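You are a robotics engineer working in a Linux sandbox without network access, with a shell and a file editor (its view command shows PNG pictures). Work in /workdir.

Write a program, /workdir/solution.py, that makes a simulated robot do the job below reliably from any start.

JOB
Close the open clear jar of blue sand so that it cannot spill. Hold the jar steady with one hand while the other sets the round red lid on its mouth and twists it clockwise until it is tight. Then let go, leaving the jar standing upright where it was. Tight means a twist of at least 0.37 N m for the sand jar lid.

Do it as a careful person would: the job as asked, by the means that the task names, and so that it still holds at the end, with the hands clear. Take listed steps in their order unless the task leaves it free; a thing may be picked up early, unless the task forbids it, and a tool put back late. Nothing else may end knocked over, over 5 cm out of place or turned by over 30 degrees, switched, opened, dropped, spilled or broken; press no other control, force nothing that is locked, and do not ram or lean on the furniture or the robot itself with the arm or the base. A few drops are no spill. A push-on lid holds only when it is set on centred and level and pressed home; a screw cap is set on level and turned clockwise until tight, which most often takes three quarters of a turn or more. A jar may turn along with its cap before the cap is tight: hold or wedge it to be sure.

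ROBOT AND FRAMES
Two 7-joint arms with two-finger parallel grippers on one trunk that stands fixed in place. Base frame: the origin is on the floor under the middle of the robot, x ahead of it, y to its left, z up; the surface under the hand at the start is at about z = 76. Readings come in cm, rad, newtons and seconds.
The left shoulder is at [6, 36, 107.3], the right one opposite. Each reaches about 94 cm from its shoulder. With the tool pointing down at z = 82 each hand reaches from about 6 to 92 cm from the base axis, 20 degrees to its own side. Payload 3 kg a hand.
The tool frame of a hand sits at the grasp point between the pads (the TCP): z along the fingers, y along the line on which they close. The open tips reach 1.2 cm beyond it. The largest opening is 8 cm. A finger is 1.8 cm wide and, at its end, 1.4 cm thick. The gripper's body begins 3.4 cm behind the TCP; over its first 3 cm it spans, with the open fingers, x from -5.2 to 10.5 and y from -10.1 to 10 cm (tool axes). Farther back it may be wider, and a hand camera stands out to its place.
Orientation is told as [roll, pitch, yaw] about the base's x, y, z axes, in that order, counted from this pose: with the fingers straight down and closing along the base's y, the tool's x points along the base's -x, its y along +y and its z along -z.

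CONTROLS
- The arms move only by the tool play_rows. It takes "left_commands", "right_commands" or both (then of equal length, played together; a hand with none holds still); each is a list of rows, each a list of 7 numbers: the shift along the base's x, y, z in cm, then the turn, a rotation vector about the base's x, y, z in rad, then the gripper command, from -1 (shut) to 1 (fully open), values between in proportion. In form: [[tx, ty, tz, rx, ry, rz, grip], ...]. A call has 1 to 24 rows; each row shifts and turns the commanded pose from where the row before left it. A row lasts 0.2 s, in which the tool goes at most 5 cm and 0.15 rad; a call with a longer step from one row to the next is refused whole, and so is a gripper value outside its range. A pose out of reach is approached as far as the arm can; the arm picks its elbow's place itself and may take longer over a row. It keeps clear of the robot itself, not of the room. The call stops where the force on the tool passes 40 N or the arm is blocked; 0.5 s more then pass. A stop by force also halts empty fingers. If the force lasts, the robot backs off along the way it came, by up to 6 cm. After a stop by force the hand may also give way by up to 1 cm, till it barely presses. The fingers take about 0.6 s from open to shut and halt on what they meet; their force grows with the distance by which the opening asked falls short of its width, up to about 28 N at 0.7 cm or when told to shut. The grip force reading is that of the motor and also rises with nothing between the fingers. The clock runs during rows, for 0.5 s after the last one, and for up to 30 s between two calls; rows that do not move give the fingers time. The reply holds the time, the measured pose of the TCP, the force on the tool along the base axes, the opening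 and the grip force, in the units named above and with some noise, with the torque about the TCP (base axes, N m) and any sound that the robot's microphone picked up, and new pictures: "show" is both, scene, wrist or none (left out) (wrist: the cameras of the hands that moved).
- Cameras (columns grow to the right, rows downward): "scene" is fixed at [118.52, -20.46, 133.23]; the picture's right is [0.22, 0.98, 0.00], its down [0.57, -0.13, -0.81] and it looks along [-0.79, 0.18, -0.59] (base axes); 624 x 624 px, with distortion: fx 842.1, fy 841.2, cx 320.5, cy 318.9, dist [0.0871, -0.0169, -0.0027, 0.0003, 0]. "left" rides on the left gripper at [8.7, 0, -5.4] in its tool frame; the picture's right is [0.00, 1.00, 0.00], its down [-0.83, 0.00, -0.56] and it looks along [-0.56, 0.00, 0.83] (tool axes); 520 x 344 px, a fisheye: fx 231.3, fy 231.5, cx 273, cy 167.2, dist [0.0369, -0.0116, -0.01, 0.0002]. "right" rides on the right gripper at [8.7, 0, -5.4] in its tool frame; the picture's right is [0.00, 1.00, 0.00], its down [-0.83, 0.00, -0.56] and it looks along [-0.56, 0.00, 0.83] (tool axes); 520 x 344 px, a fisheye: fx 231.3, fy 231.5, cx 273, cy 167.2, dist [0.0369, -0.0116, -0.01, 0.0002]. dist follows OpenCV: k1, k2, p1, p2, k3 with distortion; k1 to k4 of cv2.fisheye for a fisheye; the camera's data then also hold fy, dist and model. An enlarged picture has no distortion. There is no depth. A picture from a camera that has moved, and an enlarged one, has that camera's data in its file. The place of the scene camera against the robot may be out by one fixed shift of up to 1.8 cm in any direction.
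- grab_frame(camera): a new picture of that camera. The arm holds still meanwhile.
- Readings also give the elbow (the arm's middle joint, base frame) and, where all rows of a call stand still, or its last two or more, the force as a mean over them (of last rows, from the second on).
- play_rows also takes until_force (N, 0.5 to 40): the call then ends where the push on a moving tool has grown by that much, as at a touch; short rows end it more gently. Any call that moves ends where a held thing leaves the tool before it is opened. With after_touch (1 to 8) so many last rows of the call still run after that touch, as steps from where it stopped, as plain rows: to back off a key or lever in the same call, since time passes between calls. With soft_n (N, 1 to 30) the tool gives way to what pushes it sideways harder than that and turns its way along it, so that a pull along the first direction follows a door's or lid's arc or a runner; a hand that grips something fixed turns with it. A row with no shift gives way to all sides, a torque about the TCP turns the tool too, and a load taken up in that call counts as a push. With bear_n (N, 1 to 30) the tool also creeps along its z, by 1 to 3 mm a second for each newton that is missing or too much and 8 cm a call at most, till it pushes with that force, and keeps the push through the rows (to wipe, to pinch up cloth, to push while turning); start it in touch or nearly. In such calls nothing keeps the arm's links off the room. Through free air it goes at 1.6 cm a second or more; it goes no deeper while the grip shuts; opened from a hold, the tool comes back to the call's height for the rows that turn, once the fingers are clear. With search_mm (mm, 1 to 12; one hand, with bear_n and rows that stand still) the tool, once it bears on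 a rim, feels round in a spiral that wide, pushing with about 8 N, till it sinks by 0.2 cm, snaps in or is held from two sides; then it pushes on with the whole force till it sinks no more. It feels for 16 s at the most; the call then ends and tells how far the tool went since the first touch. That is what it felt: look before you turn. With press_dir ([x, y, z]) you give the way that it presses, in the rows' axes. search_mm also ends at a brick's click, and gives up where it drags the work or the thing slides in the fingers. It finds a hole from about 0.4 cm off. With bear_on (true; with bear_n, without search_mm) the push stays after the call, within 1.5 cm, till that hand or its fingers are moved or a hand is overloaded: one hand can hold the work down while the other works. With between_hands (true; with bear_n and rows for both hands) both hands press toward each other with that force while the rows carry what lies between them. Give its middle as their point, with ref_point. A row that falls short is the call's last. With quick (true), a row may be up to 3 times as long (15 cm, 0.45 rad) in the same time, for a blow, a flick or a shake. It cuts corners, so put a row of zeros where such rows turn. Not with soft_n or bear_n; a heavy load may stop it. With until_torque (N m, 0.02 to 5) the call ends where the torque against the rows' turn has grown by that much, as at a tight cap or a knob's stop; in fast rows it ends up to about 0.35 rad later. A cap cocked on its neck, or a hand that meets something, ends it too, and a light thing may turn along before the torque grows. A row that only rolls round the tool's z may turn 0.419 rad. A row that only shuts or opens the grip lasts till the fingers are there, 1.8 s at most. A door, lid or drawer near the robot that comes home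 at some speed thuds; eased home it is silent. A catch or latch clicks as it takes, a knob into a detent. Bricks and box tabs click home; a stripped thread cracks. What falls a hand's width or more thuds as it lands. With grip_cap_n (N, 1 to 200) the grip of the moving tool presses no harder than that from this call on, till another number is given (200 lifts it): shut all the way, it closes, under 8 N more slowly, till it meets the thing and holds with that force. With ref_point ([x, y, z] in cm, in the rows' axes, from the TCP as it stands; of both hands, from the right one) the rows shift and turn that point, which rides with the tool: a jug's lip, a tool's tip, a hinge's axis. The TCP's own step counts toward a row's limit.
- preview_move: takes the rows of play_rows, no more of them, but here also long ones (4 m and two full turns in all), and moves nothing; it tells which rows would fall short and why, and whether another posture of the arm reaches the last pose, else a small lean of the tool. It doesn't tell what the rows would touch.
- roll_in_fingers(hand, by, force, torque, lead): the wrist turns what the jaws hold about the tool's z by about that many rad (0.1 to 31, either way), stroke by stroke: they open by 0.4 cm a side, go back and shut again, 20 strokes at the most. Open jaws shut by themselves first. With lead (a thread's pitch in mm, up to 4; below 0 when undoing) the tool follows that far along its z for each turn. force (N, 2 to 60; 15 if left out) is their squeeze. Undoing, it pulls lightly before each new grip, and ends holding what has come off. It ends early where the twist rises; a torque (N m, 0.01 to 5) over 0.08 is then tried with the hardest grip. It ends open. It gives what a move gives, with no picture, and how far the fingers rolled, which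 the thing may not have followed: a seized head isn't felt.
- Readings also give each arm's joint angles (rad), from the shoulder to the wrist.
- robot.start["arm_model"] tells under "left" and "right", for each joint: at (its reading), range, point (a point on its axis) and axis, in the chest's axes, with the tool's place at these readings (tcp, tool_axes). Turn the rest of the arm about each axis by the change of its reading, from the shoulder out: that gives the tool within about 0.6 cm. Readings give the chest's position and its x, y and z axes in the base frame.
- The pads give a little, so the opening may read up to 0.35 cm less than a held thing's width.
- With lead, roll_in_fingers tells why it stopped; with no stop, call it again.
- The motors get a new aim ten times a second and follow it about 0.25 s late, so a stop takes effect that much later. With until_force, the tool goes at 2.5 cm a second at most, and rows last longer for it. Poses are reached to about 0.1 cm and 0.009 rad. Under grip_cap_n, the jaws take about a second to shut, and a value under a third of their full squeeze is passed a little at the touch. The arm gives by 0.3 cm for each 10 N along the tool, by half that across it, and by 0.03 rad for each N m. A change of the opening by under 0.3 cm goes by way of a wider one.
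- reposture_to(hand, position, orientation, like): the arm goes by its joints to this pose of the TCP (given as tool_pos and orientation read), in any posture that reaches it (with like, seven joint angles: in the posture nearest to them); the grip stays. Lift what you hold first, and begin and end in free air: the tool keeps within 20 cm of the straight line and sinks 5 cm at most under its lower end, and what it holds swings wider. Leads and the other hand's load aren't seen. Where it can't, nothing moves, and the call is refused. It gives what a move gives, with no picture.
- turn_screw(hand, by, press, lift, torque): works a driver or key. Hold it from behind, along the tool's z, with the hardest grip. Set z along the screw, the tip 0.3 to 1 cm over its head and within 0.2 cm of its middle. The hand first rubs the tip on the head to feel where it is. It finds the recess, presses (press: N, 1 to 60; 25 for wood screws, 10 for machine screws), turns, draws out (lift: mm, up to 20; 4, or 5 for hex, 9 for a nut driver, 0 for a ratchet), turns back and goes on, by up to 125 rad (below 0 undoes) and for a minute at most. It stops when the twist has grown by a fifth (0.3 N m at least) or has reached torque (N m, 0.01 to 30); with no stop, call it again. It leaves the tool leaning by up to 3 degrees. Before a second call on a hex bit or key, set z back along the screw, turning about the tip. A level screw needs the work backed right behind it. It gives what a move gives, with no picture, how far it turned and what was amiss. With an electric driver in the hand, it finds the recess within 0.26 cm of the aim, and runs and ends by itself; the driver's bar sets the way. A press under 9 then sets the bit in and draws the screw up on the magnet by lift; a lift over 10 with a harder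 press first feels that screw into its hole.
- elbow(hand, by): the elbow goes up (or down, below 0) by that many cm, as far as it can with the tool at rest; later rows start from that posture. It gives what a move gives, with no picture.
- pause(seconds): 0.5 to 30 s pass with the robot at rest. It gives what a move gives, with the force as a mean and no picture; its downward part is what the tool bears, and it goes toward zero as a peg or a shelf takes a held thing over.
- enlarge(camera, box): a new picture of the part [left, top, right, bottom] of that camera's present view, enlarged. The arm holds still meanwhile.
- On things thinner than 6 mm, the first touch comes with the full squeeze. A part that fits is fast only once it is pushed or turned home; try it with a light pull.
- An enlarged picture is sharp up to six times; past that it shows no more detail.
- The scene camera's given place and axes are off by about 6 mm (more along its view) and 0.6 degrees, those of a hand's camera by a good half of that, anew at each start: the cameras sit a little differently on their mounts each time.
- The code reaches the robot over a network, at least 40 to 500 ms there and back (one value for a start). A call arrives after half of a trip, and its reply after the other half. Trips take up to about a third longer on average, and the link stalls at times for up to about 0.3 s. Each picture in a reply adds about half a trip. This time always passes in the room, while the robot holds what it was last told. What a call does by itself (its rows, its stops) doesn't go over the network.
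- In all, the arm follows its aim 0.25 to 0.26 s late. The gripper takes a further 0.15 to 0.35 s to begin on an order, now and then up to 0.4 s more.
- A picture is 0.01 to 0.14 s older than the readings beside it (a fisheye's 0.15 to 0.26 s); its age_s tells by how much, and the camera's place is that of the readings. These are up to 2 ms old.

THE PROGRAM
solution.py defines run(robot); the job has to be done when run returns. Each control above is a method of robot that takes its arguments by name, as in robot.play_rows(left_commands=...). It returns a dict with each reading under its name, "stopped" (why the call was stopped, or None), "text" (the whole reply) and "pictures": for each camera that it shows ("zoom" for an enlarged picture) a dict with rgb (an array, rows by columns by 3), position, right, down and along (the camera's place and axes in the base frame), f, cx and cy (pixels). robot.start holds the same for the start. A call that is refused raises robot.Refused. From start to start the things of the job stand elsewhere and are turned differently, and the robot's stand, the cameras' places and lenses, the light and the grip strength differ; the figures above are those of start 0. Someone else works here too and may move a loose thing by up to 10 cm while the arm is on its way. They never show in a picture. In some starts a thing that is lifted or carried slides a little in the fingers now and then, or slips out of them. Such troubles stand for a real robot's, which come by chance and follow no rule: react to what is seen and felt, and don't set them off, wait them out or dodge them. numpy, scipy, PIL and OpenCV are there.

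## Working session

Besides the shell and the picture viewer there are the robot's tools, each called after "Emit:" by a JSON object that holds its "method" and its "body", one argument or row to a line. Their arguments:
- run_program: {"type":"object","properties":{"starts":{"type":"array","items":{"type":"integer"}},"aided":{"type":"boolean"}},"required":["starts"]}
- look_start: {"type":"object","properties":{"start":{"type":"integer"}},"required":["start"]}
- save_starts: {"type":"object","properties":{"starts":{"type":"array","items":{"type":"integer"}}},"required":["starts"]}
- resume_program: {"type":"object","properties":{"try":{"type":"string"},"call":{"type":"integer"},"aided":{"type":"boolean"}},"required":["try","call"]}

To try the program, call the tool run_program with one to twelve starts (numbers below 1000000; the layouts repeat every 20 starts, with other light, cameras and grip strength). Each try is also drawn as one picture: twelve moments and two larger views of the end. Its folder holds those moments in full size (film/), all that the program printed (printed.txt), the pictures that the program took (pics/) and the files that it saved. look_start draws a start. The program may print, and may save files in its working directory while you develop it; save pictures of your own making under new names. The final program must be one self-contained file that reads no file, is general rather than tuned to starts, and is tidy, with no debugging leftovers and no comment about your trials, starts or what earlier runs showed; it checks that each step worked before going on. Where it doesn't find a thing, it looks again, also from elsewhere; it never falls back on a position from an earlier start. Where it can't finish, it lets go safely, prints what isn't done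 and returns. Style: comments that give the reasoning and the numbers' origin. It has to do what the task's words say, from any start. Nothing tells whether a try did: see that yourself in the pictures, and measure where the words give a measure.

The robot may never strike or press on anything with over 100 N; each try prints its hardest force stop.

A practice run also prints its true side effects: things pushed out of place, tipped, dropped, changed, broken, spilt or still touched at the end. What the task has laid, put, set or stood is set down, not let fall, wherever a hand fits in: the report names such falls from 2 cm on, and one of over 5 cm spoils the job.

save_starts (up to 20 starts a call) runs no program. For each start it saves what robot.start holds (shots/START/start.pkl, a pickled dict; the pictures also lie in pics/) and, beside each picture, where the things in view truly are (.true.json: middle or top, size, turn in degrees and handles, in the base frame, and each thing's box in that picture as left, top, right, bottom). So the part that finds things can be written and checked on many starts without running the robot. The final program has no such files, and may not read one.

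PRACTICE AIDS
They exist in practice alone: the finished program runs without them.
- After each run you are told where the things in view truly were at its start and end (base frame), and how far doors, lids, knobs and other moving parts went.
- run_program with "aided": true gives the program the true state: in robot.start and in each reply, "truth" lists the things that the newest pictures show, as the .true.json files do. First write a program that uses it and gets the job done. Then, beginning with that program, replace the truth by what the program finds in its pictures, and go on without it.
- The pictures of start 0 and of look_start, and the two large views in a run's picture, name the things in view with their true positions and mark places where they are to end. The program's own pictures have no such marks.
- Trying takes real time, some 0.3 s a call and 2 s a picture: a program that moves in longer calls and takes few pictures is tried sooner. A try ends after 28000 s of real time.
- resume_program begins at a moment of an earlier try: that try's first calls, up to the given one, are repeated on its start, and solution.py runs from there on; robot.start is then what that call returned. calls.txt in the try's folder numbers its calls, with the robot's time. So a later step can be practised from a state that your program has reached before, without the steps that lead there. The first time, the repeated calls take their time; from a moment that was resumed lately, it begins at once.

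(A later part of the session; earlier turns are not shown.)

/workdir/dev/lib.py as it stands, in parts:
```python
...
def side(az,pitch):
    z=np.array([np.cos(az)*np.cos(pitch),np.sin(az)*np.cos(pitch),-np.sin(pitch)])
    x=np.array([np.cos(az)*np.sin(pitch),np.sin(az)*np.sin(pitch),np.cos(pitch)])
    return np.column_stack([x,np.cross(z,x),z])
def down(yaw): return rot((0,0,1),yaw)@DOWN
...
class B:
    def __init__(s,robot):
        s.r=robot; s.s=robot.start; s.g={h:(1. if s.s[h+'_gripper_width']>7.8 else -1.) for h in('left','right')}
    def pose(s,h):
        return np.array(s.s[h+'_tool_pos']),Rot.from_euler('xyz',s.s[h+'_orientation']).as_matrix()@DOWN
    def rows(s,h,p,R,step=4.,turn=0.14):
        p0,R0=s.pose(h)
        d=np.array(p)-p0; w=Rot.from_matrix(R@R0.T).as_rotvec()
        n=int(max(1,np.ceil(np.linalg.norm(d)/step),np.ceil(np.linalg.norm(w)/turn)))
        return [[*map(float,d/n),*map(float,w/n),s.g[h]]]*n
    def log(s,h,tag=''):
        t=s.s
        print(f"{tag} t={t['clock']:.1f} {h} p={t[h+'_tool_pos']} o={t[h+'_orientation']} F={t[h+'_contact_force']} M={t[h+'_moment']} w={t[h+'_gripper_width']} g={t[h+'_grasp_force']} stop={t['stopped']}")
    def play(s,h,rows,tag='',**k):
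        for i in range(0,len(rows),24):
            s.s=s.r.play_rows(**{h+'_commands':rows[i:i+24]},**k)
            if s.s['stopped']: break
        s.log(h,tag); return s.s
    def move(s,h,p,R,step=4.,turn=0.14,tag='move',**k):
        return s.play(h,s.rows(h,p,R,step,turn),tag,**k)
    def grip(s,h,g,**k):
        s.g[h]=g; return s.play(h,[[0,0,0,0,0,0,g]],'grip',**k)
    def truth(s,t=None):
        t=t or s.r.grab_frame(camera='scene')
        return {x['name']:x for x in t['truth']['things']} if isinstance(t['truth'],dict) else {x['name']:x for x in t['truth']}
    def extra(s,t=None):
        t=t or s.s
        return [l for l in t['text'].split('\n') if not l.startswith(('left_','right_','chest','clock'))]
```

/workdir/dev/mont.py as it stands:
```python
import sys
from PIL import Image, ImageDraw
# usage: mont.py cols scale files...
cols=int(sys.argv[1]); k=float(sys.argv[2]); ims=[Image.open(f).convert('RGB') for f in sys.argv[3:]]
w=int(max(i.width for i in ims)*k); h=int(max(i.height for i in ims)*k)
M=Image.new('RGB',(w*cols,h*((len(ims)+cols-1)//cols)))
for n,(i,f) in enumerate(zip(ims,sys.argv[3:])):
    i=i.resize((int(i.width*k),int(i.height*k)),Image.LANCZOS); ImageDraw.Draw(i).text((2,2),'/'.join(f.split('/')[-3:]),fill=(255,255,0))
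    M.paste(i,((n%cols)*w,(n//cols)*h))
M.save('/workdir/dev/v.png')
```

View /workdir/dev/v.png

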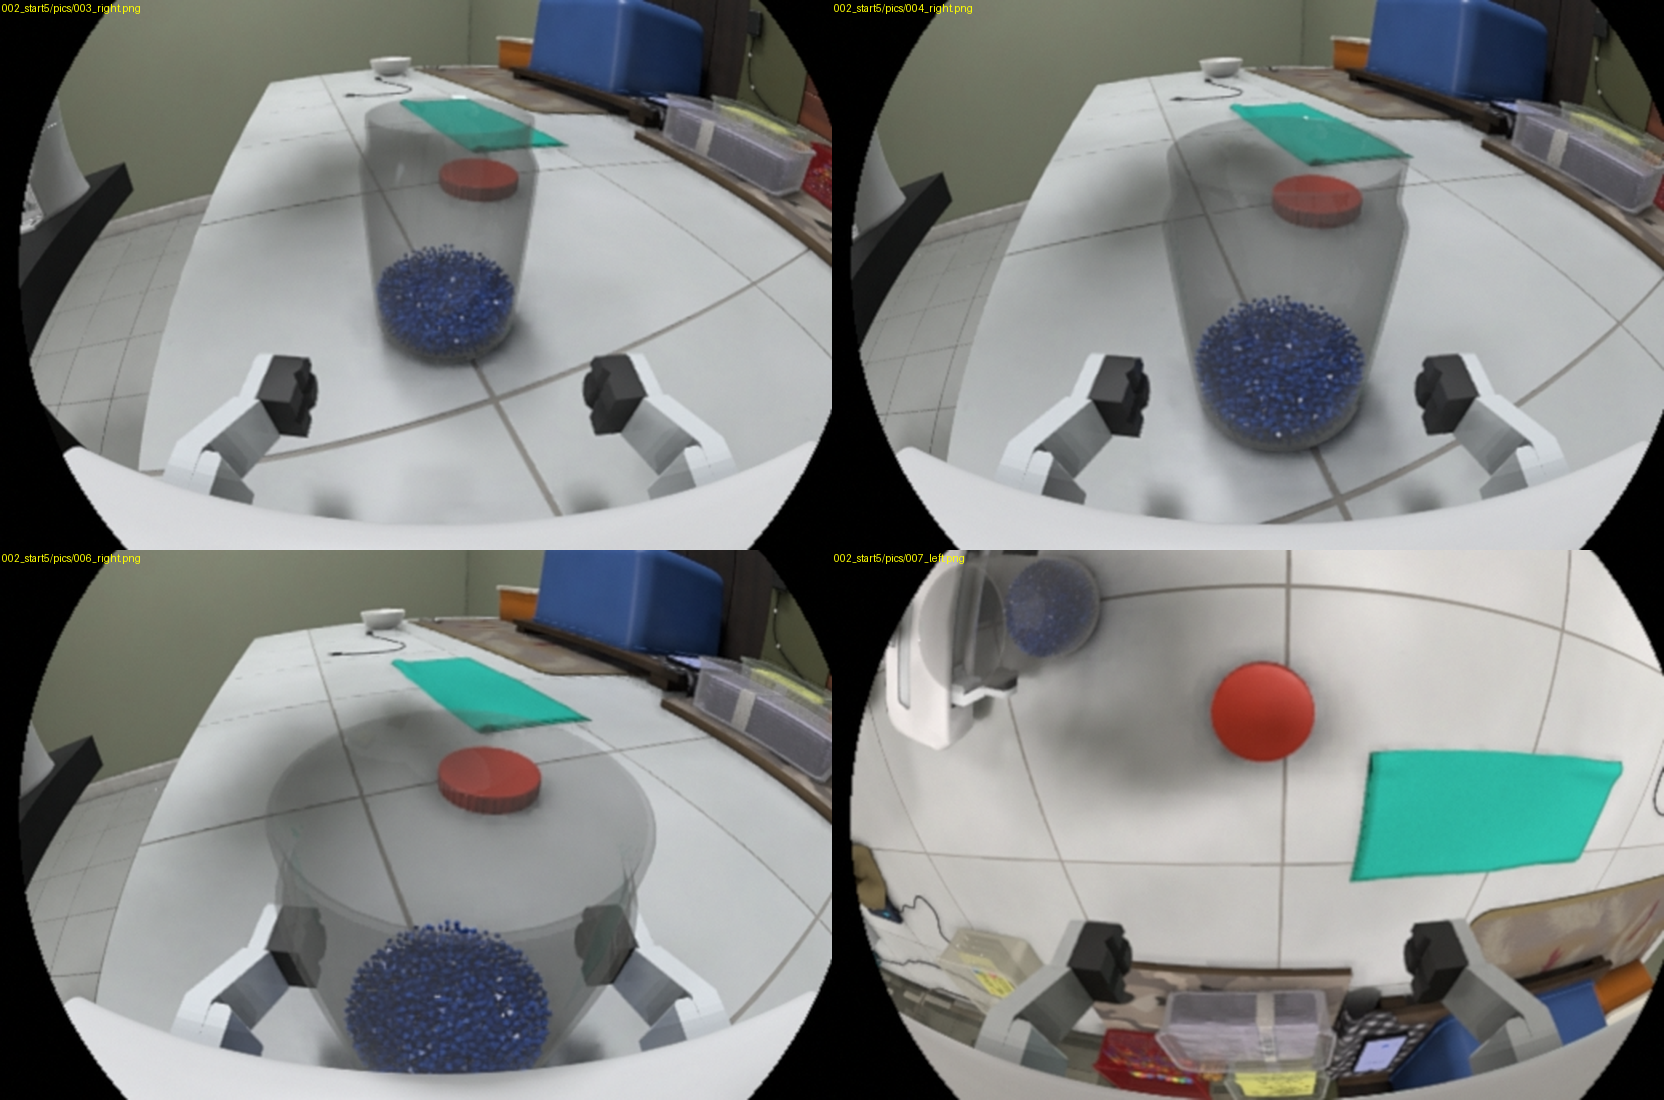

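```bash
cd /workdir; cat > dev/e2.py <<'EOF'
def run(robot):
    b=B(robot)
    jar=np.array([60.95,-10.0]); lid=np.array([70.,5.])
    yaw=-1.2
    b.move('left',[*lid,88],down(yaw),show='wrist')
    b.move('left',[*lid,80],down(yaw),step=2,show='wrist')
    b.move('left',[*lid,77.5],down(yaw),step=0.4,until_force=5,show='wrist')
    b.grip('left',-1,show='wrist')
    print(b.truth(b.s).get('sand jar lid'))
    b.move('left',[*lid,92],down(yaw),step=2,show='both')
    print(b.truth(b.s).get('sand jar lid'))
    yaw=-1.9+0.6
    b.move('left',[*jar,92],down(yaw),step=2,show='both')
    print(b.truth(b.s).get('sand jar lid'))
    robot.grab_frame(camera='right')
    b.move('left',[*jar,89.5],down(yaw),step=1,until_force=5,show='both')
    robot.grab_frame(camera='right')
    b.move('left',[*jar,86.5],down(yaw),step=0.2,until_force=4,show='both'); print(b.extra()); b.log('right')
    print(b.truth(b.s).get('sand jar lid'))
    robot.grab_frame(camera='right')
    robot.enlarge(camera='scene',box=[60,300,360,600])
EOF
cat dev/lib.py dev/e2.py > solution.py
```

```text
(no output)
```

Emit:
{"method": "resume_program", "body": {
  "try": "002_start5",
  "call": 7,
  "aided": true
}}

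```text
start 5: the program ran to its end; ended at 30 s after 12 calls; force stops 0; side effects: sand jar is still touched; picture: runs/003_start5/film.png
truly, at the start (base frame, cm): sand jar lid middle [70.0, 5.0, 76.7], turned -90.0 degrees; jar of blue sand middle [61.0, -10.0, 81.4], turned -90.0 degrees; green mat middle [79.8, 28.6, 76.1], its own corners [[87.3, 13.5, 76.1], [86.4, 43.5, 76.1], [85.8, 43.8, 76.3], [86.8, 13.8, 76.3]], 52% lying open
truly, at the end (base frame, cm): sand jar lid middle [61.2, -10.4, 87.5], turned -96.0 degrees; jar of blue sand middle [60.9, -10.0, 81.4], turned -90.0 degrees; green mat middle [79.8, 28.6, 76.1], its own corners [[87.3, 13.5, 76.1], [86.4, 43.5, 76.1], [85.8, 43.8, 76.3], [86.8, 13.8, 76.3]], 52% lying open
move t=15.9 left p=[69.94, 5.03, 87.9] o=[-0.001, 0.0, -1.201] F=[0.3, 0.1, -0.4] M=[-0.03, -0.02, 0.0] w=8.0 g=0.0 stop=None
move t=17.3 left p=[70.15, 4.75, 79.99] o=[0.0, -0.002, -1.201] F=[0.1, 0.3, 0.3] M=[0.02, 0.02, -0.01] w=8.0 g=0.1 stop=None
move t=19.3 left p=[69.76, 5.37, 77.45] o=[-0.001, 0.0, -1.201] F=[-0.2, 0.0, 0.5] M=[0.03, 0.0, 0.01] w=8.0 g=0.0 stop=None
grip t=21.0 left p=[69.77, 5.36, 77.46] o=[0.0, 0.0, -1.201] F=[-0.7, -0.8, 0.0] M=[0.02, -0.01, 0.01] w=7.26 g=37.5 stop=None
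{'name': 'sand jar lid', 'centre': [69.9, 5.0, 76.7], 'size': [7.5, 7.3, 1.4], 'yaw': -90.0, 'tilt': 0, 'foot_top_z': [76.0, 77.4]}
move t=23.2 left p=[70.01, 4.97, 91.79] o=[-0.001, 0.0, -1.201] F=[0.2, -0.1, -1.0] M=[-0.02, 0.02, 0.02] w=7.26 g=38.2 stop=None
{'name': 'sand jar lid', 'centre': [70.1, 4.6, 91.0], 'size': [7.5, 7.3, 1.4], 'yaw': -90.0, 'tilt': 0, 'foot_top_z': [90.3, 91.8]}
move t=25.8 left p=[61.03, -10.06, 92.18] o=[0.0, 0.004, -1.297] F=[-0.4, 0.4, -0.3] M=[-0.02, 0.01, 0.06] w=7.26 g=37.6 stop=None
{'name': 'sand jar lid', 'centre': [61.1, -10.5, 91.5], 'size': [7.5, 7.3, 1.4], 'yaw': -96.0, 'tilt': 0, 'foot_top_z': [90.7, 92.2]}
move t=27.6 left p=[60.84, -9.85, 89.51] o=[0.0, 0.002, -1.297] F=[0.6, -0.4, -0.2] M=[-0.01, -0.02, 0.0] w=7.26 g=37.7 stop=None
move t=30.0 left p=[61.07, -10.03, 88.24] o=[0.0, 0.002, -1.297] F=[-0.4, 0.3, -0.3] M=[0.01, 0.0, 0.03] w=7.26 g=38.1 stop=stopped in row 9 (left hand): the force on the tool changed by as much as was asked; the commanded pose now lies on the row's line, as far along as the tool got
["left joints allow a turn about the tool's z of: [3.491, -2.967]", "stopped in row 9 (left hand): the force on the tool changed by as much as was asked; the commanded pose now lies on the row's line, as far along as the tool got"]
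 t=30.0 right p=[60.76, -10.48, 81.7] o=[0.009, 1.532, -1.915] F=[0.4, -0.3, -0.4] M=[0.03, 0.01, 0.04] w=7.48 g=37.8 stop=stopped in row 9 (left hand): the force on the tool changed by as much as was asked; the commanded pose now lies on the row's line, as far along as the tool got
{'name': 'sand jar lid', 'centre': [61.2, -10.4, 87.5], 'size': [7.5, 7.3, 1.4], 'yaw': -96.0, 'tilt': 0, 'foot_top_z': [86.8, 88.2]}
```

```bash
cd /workdir; P=runs/003_start5/pics; ls $P | grep png | tr '\n' ' '; python3 dev/mont.py 3 1.2 $P/008_left.png $P/009_left.png $P/011_left.png $P/013_left.png $P/014_right.png $P/016_right.png $P/018_right.png $P/017_left.png $P/019_*.png
```

```text
010_left.png 011_left.png 012_left.png 014_left.png 015_left.png 016_left.png 016_scene.png 017_left.png 017_scene.png 018_right.png 019_left.png 019_scene.png 020_right.png 021_left.png 021_scene.png 022_right.png 023_zoom.png Traceback (most recent call last):
  File "/workdir/dev/mont.py", line 4, in <module>
    cols=int(sys.argv[1]); k=float(sys.argv[2]); ims=[Image.open(f).convert('RGB') for f in sys.argv[3:]]
                                                      ~~~~~~~~~~^^^
    fp = builtins.open(filename, "rb")
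FileNotFoundError: [Errno 2] No such file or directory: 'runs/003_start5/pics/008_left.png'
```

```bash
cd /workdir; P=runs/003_start5/pics; python3 dev/mont.py 3 1.15 $P/010_left.png $P/011_left.png $P/014_left.png $P/017_left.png $P/018_right.png $P/020_right.png $P/022_right.png $P/021_left.png; python3 -c "
from PIL import Image
M=Image.open('dev/v.png'); z=Image.open('$P/023_zoom.png'); print(z.size); M.paste(z.resize((395,395)),(1196,790)); M.save('dev/v.png')"; cat $P/023_zoom.json
```

```text
(624, 624)
{"position": [98.57, -23.25, 147.76], "right": [0.5371, 0.8435, 0.0], "down": [0.6365, -0.4052, -0.6563], "along": [-0.5536, 0.3525, -0.7545], "f": 1760.8, "cx": 540.7, "cy": 39.5, "age_s": 0.016}
```

View /workdir/dev/v.png

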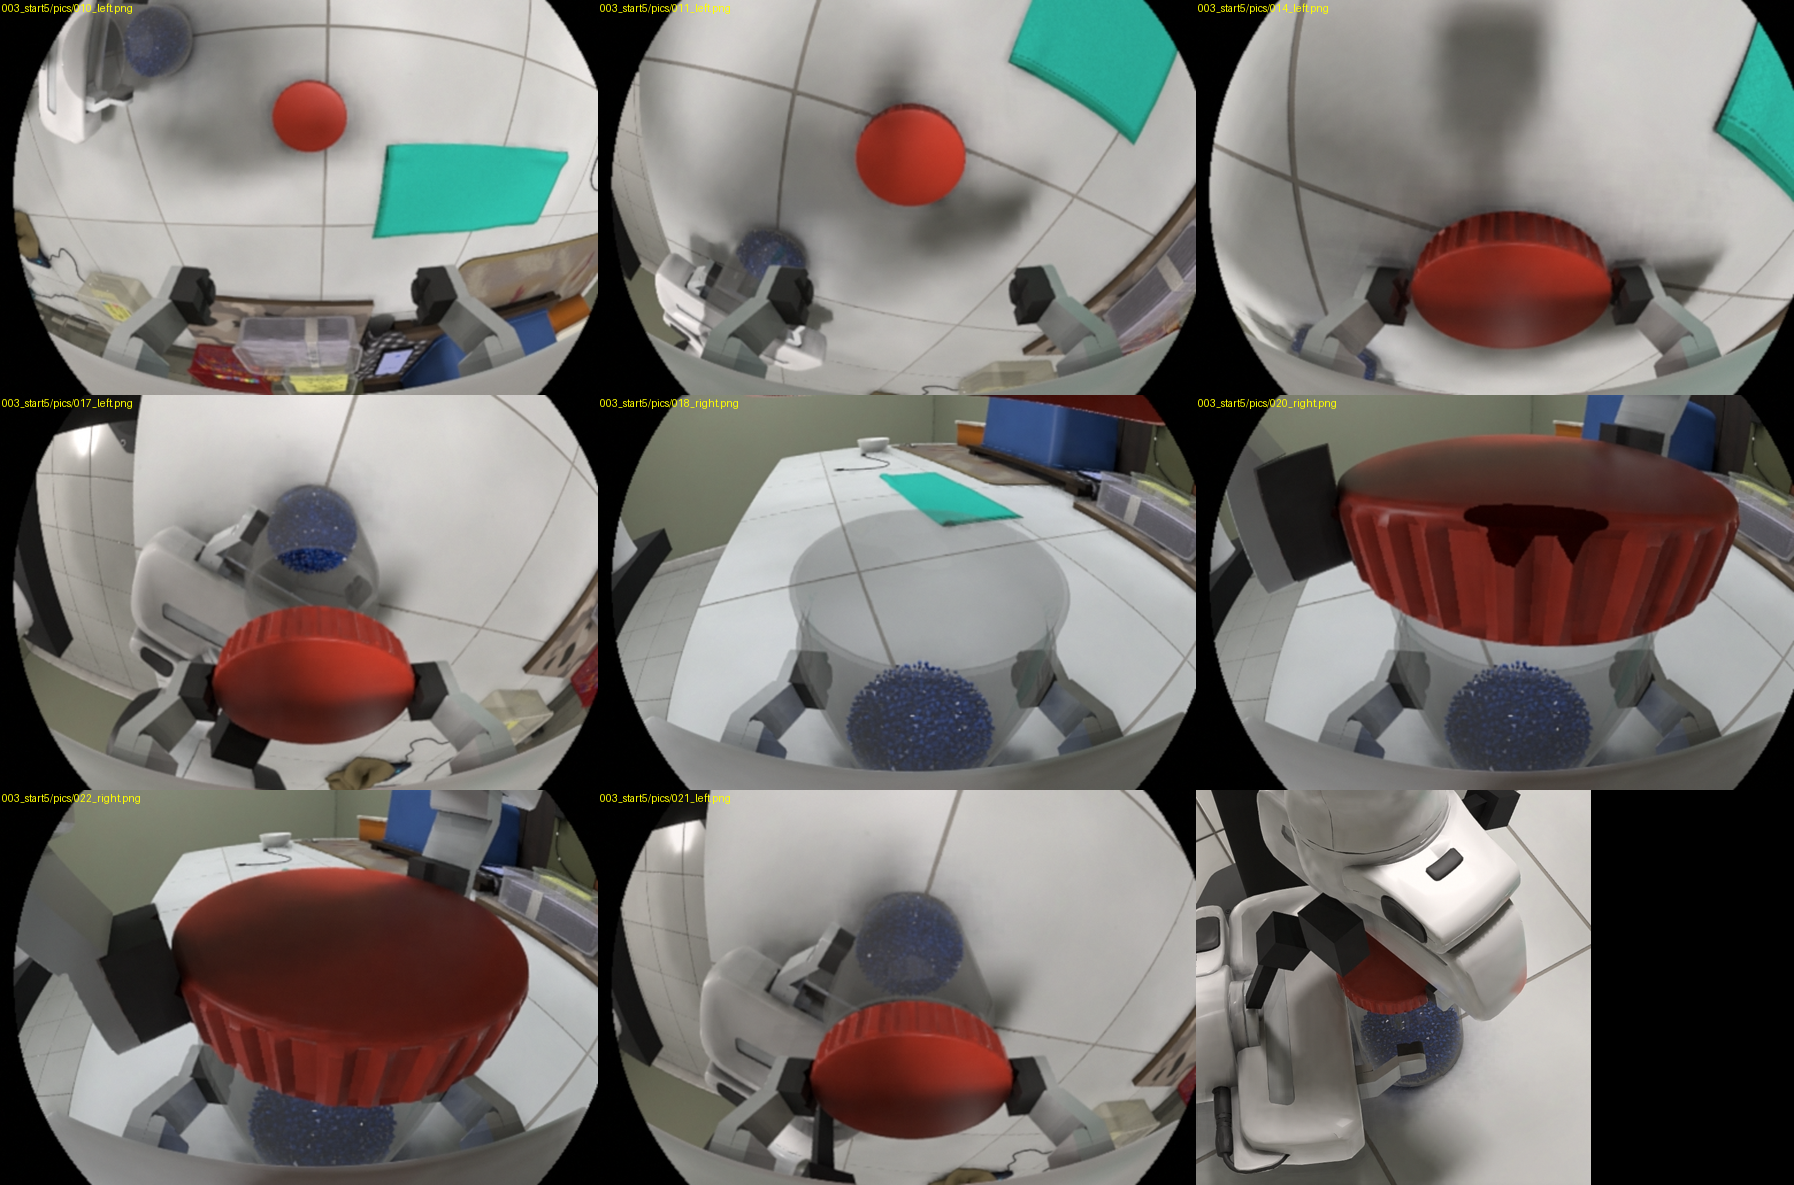

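```bash
cd /workdir; cat > dev/e3.py <<'EOF'
def run(robot):
    s=robot.start
    cmd=np.array(s['left_tool_pos']); yaw=0
    def go(d,n=1,w=0,still=0,**k):
        nonlocal cmd,yaw
        d=np.array(d,float); cmd=cmd+d; yaw+=w
        r=robot.play_rows(left_commands=[[*(d/n),0,0,w/n,1]]*n+[[0,0,0,0,0,0,1]]*still,**k)
        print(d,n,w,still,k,'t',r['clock'],'err',np.array(r['left_tool_pos'])-cmd,np.round(np.array(r['left_orientation'])-[0,0,yaw],3).tolist())
    go([3,-15,-6],5); go([0,0,0]); go([0,0,0],3)
    go([0,0,-9],9,-1.2); go([0,0,0],2)
    go([0,0,-5],3); go([0,0,0],2)
    go([0,0,-2],6,until_force=5); go([0,0,0],2)
    for i in range(3): go([0.1,0,0])
    for i in range(3): go([0,0.1,0])
    for i in range(3): go([-0.05,-0.05,0])
    go([0,0,5],3,still=2); go([0,0,-5],10,still=2)
    go([0,0,0],4,1.2);go([0,0,0],4,-1.2)
    go([2,0,0],2);go([-2,0,0],2);go([0,2,0],2);go([0,-2,0],2)
EOF
cat dev/lib.py dev/e3.py > solution.py
```

```text
(no output)
```

Emit:
{"method": "run_program", "body": {
  "starts": [5],
  "aided": true
}}

```text
start 5: the program ran to its end; ended at 30 s after 26 calls; force stops 0; side effects: none; picture: runs/004_start5/film.png
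truly, at the start (base frame, cm): sand jar lid middle [70.0, 5.0, 76.7], turned -90.0 degrees; jar of blue sand middle [61.0, -10.0, 81.4], turned -90.0 degrees; green mat middle [79.8, 28.6, 76.1], its own corners [[87.3, 13.5, 76.1], [86.4, 43.5, 76.1], [85.8, 43.8, 76.3], [86.8, 13.8, 76.3]], 52% lying open
truly, at the end (base frame, cm): sand jar lid middle [70.0, 5.0, 76.7], turned -90.0 degrees; jar of blue sand middle [61.0, -10.0, 81.4], turned -90.0 degrees; green mat middle [79.8, 28.6, 76.1], its own corners [[87.3, 13.5, 76.1], [86.4, 43.5, 76.1], [85.8, 43.8, 76.3], [86.8, 13.8, 76.3]], 52% lying open; top clear bag middle [111.1, 10.8, 83.7], its own corners [[105.7, 4.4, 83.0], [115.0, 3.5, 83.1], [116.4, 16.8, 84.2], [107.0, 17.6, 83.8]], 100% lying open; clear bag middle [111.6, 0.1, 83.0], its own corners [[116.5, 7.0, 83.0], [107.1, 7.3, 83.0], [106.7, -6.3, 83.0], [116.1, -6.6, 83.0]], 100% lying open; clear bag middle [112.7, 7.3, 82.9], its own corners [[105.4, 11.5, 82.9], [105.9, 2.2, 82.9], [119.5, 3.0, 82.9], [118.9, 12.4, 82.9]], 100% lying open; clear bag middle [112.7, 7.3, 82.9], its own corners [[105.4, 11.6, 82.9], [105.9, 2.3, 82.9], [119.5, 2.9, 82.9], [119.0, 12.3, 82.9]], 100% lying open; bag tub middle [112.7, 2.6, 81.0], turned -87.0 degrees; pack of clear bags middle [112.7, 2.3, 81.1], turned -87.0 degrees; pack of clear bags middle [112.7, 2.3, 81.6], turned -87.0 degrees; pack of clear bags middle [112.7, 2.3, 80.6], turned -87.0 degrees; pack of clear bags middle [112.7, 2.3, 82.1], turned -87.0 degrees; pack of clear bags middle [112.7, 2.3, 80.1], turned -87.0 degrees; pack of clear bags middle [112.7, 2.3, 82.6], turned -87.0 degrees; pack of clear bags middle [112.7, 2.3, 79.6], turned -87.0 degrees; pack of clear bags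 middle [112.7, 2.3, 79.1], turned -87.0 degrees
[  3. -15.  -6.] 5 0 0 {} t 1.6 err [ 0.01 -0.04 -0.21] [0.003, 0.002, 0.0]
[0. 0. 0.] 1 0 0 {} t 2.3 err [ 0.02 -0.08 -0.22] [0.0, 0.0, 0.0]
[0. 0. 0.] 3 0 0 {} t 3.5 err [ 0.02 -0.07 -0.22] [0.0, 0.0, 0.0]
[ 0.  0. -9.] 9 -1.2 0 {} t 5.9 err [-0.11 -0.05 -0.04] [0.003, 0.0, -0.006]
[0. 0. 0.] 2 0 0 {} t 6.8 err [-0.08 -0.02 -0.04] [0.004, 0.0, -0.001]
[ 0.  0. -5.] 3 0 0 {} t 8.0 err [-0.11 -0.08 -0.07] [0.004, 0.0, -0.001]
[0. 0. 0.] 2 0 0 {} t 9.0 err [-0.13 -0.06 -0.04] [0.004, 0.0, -0.001]
[ 0.  0. -2.] 6 0 0 {'until_force': 5} t 10.8 err [ 0.02 -0.07 -0.01] [0.004, 0.0, -0.001]
[0. 0. 0.] 2 0 0 {} t 11.7 err [ 0.02 -0.07  0.02] [0.004, 0.0, -0.001]
[0.1 0.  0. ] 1 0 0 {} t 12.5 err [-0.02  0.03  0.02] [0.004, 0.0, -0.001]
[0.1 0.  0. ] 1 0 0 {} t 13.3 err [-0.06 -0.03  0.  ] [0.002, 0.0, -0.001]
[0.1 0.  0. ] 1 0 0 {} t 14.0 err [-0.01  0.    0.  ] [0.004, 0.0, -0.001]
[0.  0.1 0. ] 1 0 0 {} t 14.8 err [0.04 0.   0.  ] [0.004, 0.0, -0.001]
[0.  0.1 0. ] 1 0 0 {} t 15.6 err [0.   0.02 0.1 ] [0.004, 0.0, -0.001]
[0.  0.1 0. ] 1 0 0 {} t 16.3 err [-0.03 -0.08 -0.03] [0.004, 0.0, -0.001]
[-0.05 -0.05  0.  ] 1 0 0 {} t 17.1 err [-0.02  0.02  0.09] [0.004, 0.0, -0.001]
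[-0.05 -0.05  0.  ] 1 0 0 {} t 17.9 err [-0.07 -0.02  0.07] [0.004, 0.0, -0.001]
[-0.05 -0.05  0.  ] 1 0 0 {} t 18.6 err [-0.01  0.04  0.09] [0.004, 0.0, -0.001]
[0. 0. 5.] 3 0 2 {} t 20.2 err [ 0.04 -0.2   0.  ] [0.004, 0.0, -0.001]
[ 0.  0. -5.] 10 0 2 {} t 23.1 err [ 0.01 -0.04  0.13] [0.004, 0.0, -0.001]
[0. 0. 0.] 4 1.2 0 {} t 24.5 err [ 0.04 -0.01  0.1 ] [-0.005, 0.0, 0.005]
[0. 0. 0.] 4 -1.2 0 {} t 25.9 err [-0.05  0.02  0.02] [0.002, 0.002, -0.008]
[2. 0. 0.] 2 0 0 {} t 26.8 err [-0.02 -0.02 -0.07] [0.002, 0.002, 0.001]
[-2.  0.  0.] 2 0 0 {} t 27.8 err [ 0.01 -0.03  0.01] [0.003, 0.0, 0.001]
[0. 2. 0.] 2 0 0 {} t 28.8 err [ 0.01 -0.05  0.07] [0.002, 0.0, 0.001]
[ 0. -2.  0.] 2 0 0 {} t 29.7 err [0.17 0.04 0.01] [0.002, 0.002, 0.001]
```

```bash
cd /workdir; python3 - <<'EOF'
s=open('dev/lib.py').read()
s=s.replace("for h in('left','right')}\n","for h in('left','right')}; s.c={h:s.pose(h) for h in s.g}\n")
s=s.replace("p0,R0=s.pose(h)\n","p0,R0=s.c[h]\n")
s=s.replace("""            if s.s['stopped']: break
""","""            if s.s['stopped'] or 'bear_n' in k or 'soft_n' in k:
                s.c[h]=s.pose(h); break
            p,R=s.c[h]
            for r in rows[i:i+24]: p=p+r[:3]; R=Rot.from_rotvec(r[3:6]).as_matrix()@R
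            s.c[h]=(p,R)
""")
s=s.replace("stop={t['stopped']}","stop={(t['stopped'] or '')[:110]}")
s+='''    def tr(s):
        T=s.truth()
        print('   truth',[(n[:8],T[n]['centre'],T[n]['yaw'],T[n]['tilt']) for n in ('sand jar lid','jar of blue sand') if n in T])
'''
open('dev/lib.py','w').write(s)
EOF
cat > dev/e4.py <<'EOF'
def run(robot):
    b=B(robot)
    T=b.truth(robot.start)
    jar=np.array(T['jar of blue sand']['centre'][:2]); lid=np.array(T['sand jar lid']['centre'][:2])
    az=np.radians(55); R=side(az,0.02); a=np.array([np.cos(az),np.sin(az),0])
    pre=np.array([jar[0],jar[1],81.6])-10*a
    b.move('right',pre+[0,0,14],R)
    b.move('right',pre,R,step=2)
    b.move('right',pre+5*a,R,step=2)
    b.move('right',pre+9.6*a,R,step=0.5,until_force=5)
    b.grip('right',-1)
    yaw=0.
    b.move('left',[*lid,88],down(yaw))
    b.move('left',[*lid,80],down(yaw),step=2)
    b.move('left',[*lid,77.5],down(yaw),step=0.4,until_force=5)
    b.grip('left',-1)
    b.move('left',[*lid,92],down(yaw),step=2)
    yaw=az+0.4
    b.move('left',[*jar,93],down(yaw),step=2); b.tr()
    b.move('left',[*jar,89.],down(yaw),step=1,until_force=5); b.tr()
    robot.grab_frame(camera='right')
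    b.move('left',[*jar,86.5],down(yaw),step=0.15,until_force=4); b.log('right'); b.tr()
    robot.grab_frame(camera='right')
    robot.enlarge(camera='scene',box=[60,300,360,600])
    b.play('left',[[0,0,0,0,0,0,-1]]*4,'bear',bear_n=6); print(b.extra()); b.tr()
    for k in range(4):
        b.play('left',[[0,0,0,0,0,-0.05,-1]]*4,'turn',bear_n=6,until_torque=0.3); print(b.extra()); b.log('right'); b.tr()
    robot.grab_frame(camera='right')
    robot.enlarge(camera='scene',box=[60,300,360,600])
EOF
cat dev/lib.py dev/e4.py > solution.py
```

```text
(no output)
```

Emit:
{"method": "run_program", "body": {
  "starts": [5],
  "aided": true
}}

```text
start 5: the program ran to its end; ended at 37 s after 31 calls; force stops 0; side effects: sand jar is still touched; picture: runs/005_start5/film.png
truly, at the start (base frame, cm): sand jar lid middle [70.0, 5.0, 76.7], turned -90.0 degrees; jar of blue sand middle [61.0, -10.0, 81.4], turned -90.0 degrees; green mat middle [79.8, 28.6, 76.1], its own corners [[87.3, 13.5, 76.1], [86.4, 43.5, 76.1], [85.8, 43.8, 76.3], [86.8, 13.8, 76.3]], 52% lying open
truly, at the end (base frame, cm): sand jar lid middle [60.9, -10.0, 86.7], turned -58.0 degrees; jar of blue sand middle [60.9, -10.0, 81.4], turned -90.0 degrees; green mat middle [79.8, 28.6, 76.1], its own corners [[87.3, 13.5, 76.1], [86.4, 43.5, 76.1], [85.8, 43.8, 76.3], [86.8, 13.8, 76.3]], 52% lying open
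96, 87.48] o=[0.0, 0.002, 1.361] F=[-0.5, 1.6, -0.2] M=[0.01, 0.02, 0.0] w=7.37 g=37.6 stop=stopped in row 13 (left hand): the force on the tool changed by as much as was asked; the commanded pose now l
 t=28.9 right p=[60.68, -10.39, 81.61] o=[0.068, 1.55, -2.114] F=[0.3, 0.1, -0.2] M=[-0.01, -0.01, 0.02] w=7.51 g=38.4 stop=stopped in row 13 (left hand): the force on the tool changed by as much as was asked; the commanded pose now l
   truth [('sand jar', [61.0, -10.0, 86.8], -12.0, 0), ('jar of b', [61.0, -10.0, 81.4], -90.0, 0)]
bear t=30.6 left p=[60.99, -9.97, 87.48] o=[0.0, 0.002, 1.361] F=[-2.6, 2.3, 8.2] M=[0.02, 0.07, -0.01] w=7.37 g=37.6 stop=
["left joints allow a turn about the tool's z of: [6.109, -0.349]"]
   truth [('sand jar', [61.0, -10.0, 86.7], -12.0, 0), ('jar of b', [61.0, -10.0, 81.4], -90.0, 0)]
turn t=32.0 left p=[61.0, -9.97, 87.46] o=[0.0, 0.004, 1.162] F=[-1.9, 2.8, 5.7] M=[0.03, 0.04, 0.01] w=7.37 g=37.9 stop=
["left joints allow a turn about the tool's z of: [5.934, -0.524]"]
 t=32.0 right p=[60.69, -10.39, 81.61] o=[0.112, 1.55, -2.072] F=[0.5, -0.4, 0.1] M=[-0.02, -0.02, -0.05] w=7.51 g=38.0 stop=
   truth [('sand jar', [61.0, -10.0, 86.7], -24.0, 0), ('jar of b', [61.0, -10.0, 81.4], -90.0, 0)]
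turn t=33.5 left p=[60.99, -9.96, 87.44] o=[-0.003, 0.003, 0.964] F=[0.0, 1.6, 4.9] M=[0.01, 0.01, 0.08] w=7.37 g=38.4 stop=
["left joints allow a turn about the tool's z of: [5.76, -0.698]"]
 t=33.5 right p=[60.68, -10.39, 81.6] o=[0.209, 1.548, -1.974] F=[0.2, -0.7, -0.4] M=[-0.13, -0.05, -0.06] w=7.51 g=38.3 stop=
   truth [('sand jar', [61.0, -10.0, 86.7], -35.0, 0), ('jar of b', [61.0, -10.0, 81.4], -90.0, 0)]
turn t=35.0 left p=[61.02, -9.99, 87.44] o=[-0.002, 0.002, 0.765] F=[-1.3, 2.3, 7.2] M=[0.08, 0.09, 0.09] w=7.37 g=38.1 stop=
["left joints allow a turn about the tool's z of: [5.585, -0.873]"]
 t=35.0 right p=[60.69, -10.4, 81.61] o=[0.138, 1.55, -2.045] F=[0.2, -1.3, 0.3] M=[-0.04, -0.04, -0.09] w=7.51 g=38.3 stop=
   truth [('sand jar', [61.0, -10.0, 86.7], -46.0, 0), ('jar of b', [61.0, -10.0, 81.4], -90.0, 0)]
turn t=36.4 left p=[61.0, -10.0, 87.4] o=[-0.003, 0.002, 0.56] F=[-0.1, 0.6, 4.1] M=[0.1, 0.07, 0.07] w=7.37 g=37.7 stop=
["left joints allow a turn about the tool's z of: [5.411, -1.047]"]
 t=36.4 right p=[60.67, -10.39, 81.6] o=[0.222, 1.548, -1.961] F=[-0.1, -1.1, 0.3] M=[-0.1, -0.05, -0.06] w=7.51 g=38.1 stop=
   truth [('sand jar', [60.9, -10.0, 86.7], -58.0, 0), ('jar of b', [60.9, -10.0, 81.4], -90.0, 0)]
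```

```bash
cd /workdir; cat > dev/e5.py <<'EOF'
def run(robot):
    b=B(robot)
    az=np.radians(55)
    tot=0.8
    for st in range(8):
        p=b.c['left'][0].copy()
        b.grip('left',1)
        b.move('left',p,down(az+0.6),tag='back')
        b.grip('left',-1); b.tr()
        done=False
        for k in range(4):
            y0=b.s['left_orientation'][2]
            r=b.r.play_rows(left_commands=[[0,0,0,0,0,-0.06,-1]]*5,bear_n=5,until_torque=0.3); b.s=r; b.c['left']=b.pose('left')
            tot+=y0-r['left_orientation'][2]
            print(f"tot {np.degrees(tot):.0f} z {r['left_tool_pos']} F {r['left_contact_force']} M {r['left_moment']} w {r['left_gripper_width']} R {r['right_contact_force']} {r['right_moment']}",b.extra()[1:])
            if r['stopped']: done=True; break
        b.tr()
        if done: break
    r=robot.pause(seconds=1); print(r['text'])
    robot.grab_frame(camera='right')
    robot.enlarge(camera='scene',box=[60,300,360,600])
EOF
cat dev/lib.py dev/e5.py > solution.py
```

```text
(no output)
```

Emit:
{"method": "resume_program", "body": {
  "try": "005_start5",
  "call": 31,
  "aided": true
}}

```text
start 5: the program ran to its end; ended at 81 s after 36 calls; force stops 0; side effects: sand jar is still touched; picture: runs/006_start5/film.png
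truly, at the start (base frame, cm): sand jar lid middle [70.0, 5.0, 76.7], turned -90.0 degrees; jar of blue sand middle [61.0, -10.0, 81.4], turned -90.0 degrees; green mat middle [79.8, 28.6, 76.1], its own corners [[87.3, 13.5, 76.1], [86.4, 43.5, 76.1], [85.8, 43.8, 76.3], [86.8, 13.8, 76.3]], 52% lying open
truly, at the end (base frame, cm): sand jar lid middle [61.0, -10.0, 86.5], turned 95.0 degrees; jar of blue sand middle [61.0, -10.0, 81.4], turned -90.0 degrees; green mat middle [79.8, 28.6, 76.1], its own corners [[87.3, 13.5, 76.1], [86.4, 43.5, 76.1], [85.8, 43.8, 76.3], [86.8, 13.8, 76.3]], 52% lying open
-0.003, 1.562] F=[-0.4, 0.5, 0.1] M=[-0.03, 0.03, 0.01] w=7.99 g=0.0 stop=
grip t=65.8 left p=[60.96, -10.05, 86.56] o=[0.0, -0.003, 1.56] F=[-0.7, -0.7, 0.3] M=[-0.03, 0.01, 0.01] w=7.26 g=37.7 stop=
   truth [('sand jar', [61.0, -10.0, 86.5], 165.0, 0), ('jar of b', [61.0, -10.0, 81.4], -90.0, 0)]
tot 200 z [60.96, -10.04, 86.53] F [-0.6, 1.1, 3.9] M [0.04, 0.0, 0.09] w 7.26 R [1.2, -0.4, -0.3] [-0.08, 0.02, -0.06] []
tot 218 z [60.95, -10.07, 86.51] F [-1.7, 1.1, 4.5] M [0.03, -0.01, 0.07] w 7.26 R [1.0, -0.3, -0.3] [-0.08, -0.04, -0.06] []
tot 235 z [60.95, -10.07, 86.49] F [-1.6, 1.0, 3.0] M [0.0, 0.03, 0.09] w 7.26 R [1.9, 0.0, -0.2] [-0.02, -0.01, -0.1] []
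tot 252 z [60.98, -10.06, 86.47] F [-1.9, 0.9, 5.0] M [0.07, 0.07, 0.34] w 7.26 R [1.3, -1.1, -0.2] [-0.04, -0.05, -0.38] []
   truth [('sand jar', [61.0, -10.0, 86.5], 96.0, 0), ('jar of b', [61.0, -10.0, 81.4], -91.0, 0)]
grip t=73.9 left p=[60.96, -10.05, 86.48] o=[0.002, -0.002, 0.37] F=[0.2, -0.6, -0.1] M=[0.06, 0.01, -0.02] w=8.04 g=0.1 stop=
back t=76.2 left p=[60.91, -10.09, 86.21] o=[-0.003, 0.0, 1.553] F=[0.2, 0.2, -1.2] M=[0.06, 0.01, -0.01] w=8.04 g=0.1 stop=
grip t=77.9 left p=[60.94, -10.09, 86.23] o=[-0.003, 0.0, 1.552] F=[0.5, -0.7, -0.4] M=[0.01, 0.0, 0.01] w=7.39 g=38.7 stop=
   truth [('sand jar', [60.9, -10.0, 86.5], 97.0, 0), ('jar of b', [60.9, -10.0, 81.4], -90.0, 0)]
tot 254 z [60.96, -10.11, 86.22] F [0.3, -0.5, -0.1] M [0.08, -0.03, -0.35] w 7.39 R [0.4, -0.9, 0.7] [-0.24, 0.07, 0.33] ['stopped in row 3 (left hand): the torque grew by the amount asked; the commanded pose is now the measured one']
   truth [('sand jar', [61.0, -10.0, 86.5], 95.0, 0), ('jar of b', [61.0, -10.0, 81.4], -90.0, 0)]
clock: 80.6
left_tool_pos: [60.99, -10.11, 86.23]
left_orientation: [-0.003, 0.0, 1.515]
left_contact_force: [-0.4, 0.6, -0.2]
left_mean force: [-0.13, 0.47, 0.3]
left_moment: [-0.08, -0.01, -0.19]
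left_gripper_width: 7.39
left_grasp_force: 37.9
left_joint angles: [0.984, 0.799, -0.365, 1.478, 0.325, 0.92, 2.04]
left_elbow: [24.36, 14.29, 123.86]
right_tool_pos: [60.69, -10.42, 81.59]
right_orientation: [0.162, 1.548, -2.024]
right_contact_force: [-0.5, 0.4, 0.8]
right_mean force: [0.11, -0.3, 0.62]
right_moment: [0.13, 0.01, 0.21]
right_gripper_width: 7.54
right_grasp_force: 38.6
right_joint angles: [0.023, 0.705, 0.19, 2.218, 2.328, 1.304, 0.075]
right_elbow: [32.86, -33.52, 126.13]
chest position: [0.0, 0.02, 107.3]
chest axes: [[1.0, 0.0, 0.0], [0.0, 1.0, 0.0], [0.0, 0.0, 1.0]]
```

```bash
cd /workdir; cut -c1-230 runs/006_start5/printed.txt | head -32; P=runs/006_start5/pics; ls $P | grep png | tail -3;  python3 dev/mont.py 2 1.2 $(ls $P/*right.png | tail -1) $(ls $P/*zoom.png | tail -1)
```

```text
grip t=38.1 left p=[61.01, -9.98, 87.39] o=[-0.002, 0.002, 0.56] F=[-0.9, 0.2, -1.2] M=[0.0, 0.01, 0.04] w=7.99 g=0.0 stop=
back t=40.3 left p=[60.98, -9.94, 87.12] o=[0.004, -0.002, 1.56] F=[-0.5, 0.2, -0.1] M=[-0.05, 0.05, 0.01] w=7.99 g=0.1 stop=
grip t=41.9 left p=[60.93, -9.97, 87.17] o=[0.006, 0.0, 1.562] F=[0.3, 0.0, 1.5] M=[0.02, 0.04, -0.03] w=7.32 g=38.3 stop=
   truth [('sand jar', [60.9, -10.0, 86.7], -58.0, 0), ('jar of b', [60.9, -10.0, 81.4], -90.0, 0)]
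tot 63 z [60.96, -9.99, 87.15] F [0.0, 0.6, 4.5] M [0.03, 0.04, 0.02] w 7.32 R [-1.2, 0.3, 0.8] [-0.09, 0.04, -0.07] []
tot 80 z [60.96, -10.02, 87.13] F [-0.6, 2.8, 5.7] M [0.06, 0.06, 0.06] w 7.32 R [1.1, -0.6, 0.3] [-0.09, -0.01, -0.11] []
tot 97 z [60.96, -10.02, 87.11] F [-1.0, 1.8, 4.5] M [0.01, 0.02, 0.09] w 7.32 R [-0.4, -0.3, -0.3] [-0.15, 0.02, -0.11] []
tot 115 z [60.96, -10.02, 87.09] F [-0.3, 2.5, 4.1] M [0.02, 0.02, 0.11] w 7.32 R [-0.4, -0.9, -0.6] [-0.13, -0.03, -0.07] []
   truth [('sand jar', [60.9, -10.0, 86.6], -127.0, 0), ('jar of b', [60.9, -10.0, 81.4], -90.0, 0)]
grip t=50.1 left p=[60.95, -10.02, 87.07] o=[0.007, 0.0, 0.361] F=[-0.6, -0.7, 0.5] M=[0.01, 0.01, 0.01] w=8.01 g=0.0 stop=
back t=52.4 left p=[60.95, -10.05, 86.81] o=[0.0, -0.002, 1.561] F=[-0.1, 0.1, 0.1] M=[0.02, 0.02, 0.05] w=8.01 g=0.0 stop=
grip t=53.9 left p=[60.95, -10.07, 86.86] o=[0.0, 0.0, 1.558] F=[0.1, -0.4, 1.1] M=[0.01, -0.05, -0.01] w=7.39 g=37.9 stop=
   truth [('sand jar', [60.9, -10.0, 86.6], -127.0, 0), ('jar of b', [60.9, -10.0, 81.4], -90.0, 0)]
tot 132 z [60.96, -10.07, 86.83] F [-2.0, 2.0, 5.3] M [0.01, 0.04, 0.06] w 7.39 R [0.5, -0.7, 0.3] [-0.08, 0.02, -0.06] []
tot 149 z [60.96, -10.07, 86.82] F [-2.4, 0.8, 4.9] M [0.05, 0.08, 0.06] w 7.39 R [0.6, -1.3, 0.2] [-0.07, -0.01, -0.02] []
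tot 166 z [60.94, -10.04, 86.79] F [-1.6, 0.7, 5.3] M [0.07, 0.04, 0.06] w 7.39 R [1.3, 0.5, -0.2] [-0.05, -0.01, -0.08] []
tot 184 z [60.93, -10.04, 86.77] F [-2.7, 1.0, 4.2] M [0.07, 0.08, 0.07] w 7.39 R [1.4, -1.6, 0.7] [-0.08, 0.06, -0.08] []
   truth [('sand jar', [61.0, -10.0, 86.5], 165.0, 0), ('jar of b', [61.0, -10.0, 81.4], -90.0, 0)]
grip t=61.8 left p=[60.93, -10.01, 86.77] o=[0.0, 0.0, 0.356] F=[-0.3, 0.2, 1.0] M=[-0.02, 0.01, 0.0] w=7.99 g=0.0 stop=
back t=64.1 left p=[61.0, -10.02, 86.58] o=[0.0, -0.003, 1.562] F=[-0.4, 0.5, 0.1] M=[-0.03, 0.03, 0.01] w=7.99 g=0.0 stop=
grip t=65.8 left p=[60.96, -10.05, 86.56] o=[0.0, -0.003, 1.56] F=[-0.7, -0.7, 0.3] M=[-0.03, 0.01, 0.01] w=7.26 g=37.7 stop=
   truth [('sand jar', [61.0, -10.0, 86.5], 165.0, 0), ('jar of b', [61.0, -10.0, 81.4], -90.0, 0)]
tot 200 z [60.96, -10.04, 86.53] F [-0.6, 1.1, 3.9] M [0.04, 0.0, 0.09] w 7.26 R [1.2, -0.4, -0.3] [-0.08, 0.02, -0.06] []
tot 218 z [60.95, -10.07, 86.51] F [-1.7, 1.1, 4.5] M [0.03, -0.01, 0.07] w 7.26 R [1.0, -0.3, -0.3] [-0.08, -0.04, -0.06] []
tot 235 z [60.95, -10.07, 86.49] F [-1.6, 1.0, 3.0] M [0.0, 0.03, 0.09] w 7.26 R [1.9, 0.0, -0.2] [-0.02, -0.01, -0.1] []
tot 252 z [60.98, -10.06, 86.47] F [-1.9, 0.9, 5.0] M [0.07, 0.07, 0.34] w 7.26 R [1.3, -1.1, -0.2] [-0.04, -0.05, -0.38] []
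   truth [('sand jar', [61.0, -10.0, 86.5], 96.0, 0), ('jar of b', [61.0, -10.0, 81.4], -91.0, 0)]
grip t=73.9 left p=[60.96, -10.05, 86.48] o=[0.002, -0.002, 0.37] F=[0.2, -0.6, -0.1] M=[0.06, 0.01, -0.02] w=8.04 g=0.1 stop=
back t=76.2 left p=[60.91, -10.09, 86.21] o=[-0.003, 0.0, 1.553] F=[0.2, 0.2, -1.2] M=[0.06, 0.01, -0.01] w=8.04 g=0.1 stop=
grip t=77.9 left p=[60.94, -10.09, 86.23] o=[-0.003, 0.0, 1.552] F=[0.5, -0.7, -0.4] M=[0.01, 0.0, 0.01] w=7.39 g=38.7 stop=
   truth [('sand jar', [60.9, -10.0, 86.5], 97.0, 0), ('jar of b', [60.9, -10.0, 81.4], -90.0, 0)]
tot 254 z [60.96, -10.11, 86.22] F [0.3, -0.5, -0.1] M [0.08, -0.03, -0.35] w 7.39 R [0.4, -0.9, 0.7] [-0.24, 0.07, 0.33] ['stopped in row 3 (left hand): the torque grew by the amount asked; the commanded pose is now the measured 
078_scene.png
080_right.png
081_zoom.png
```

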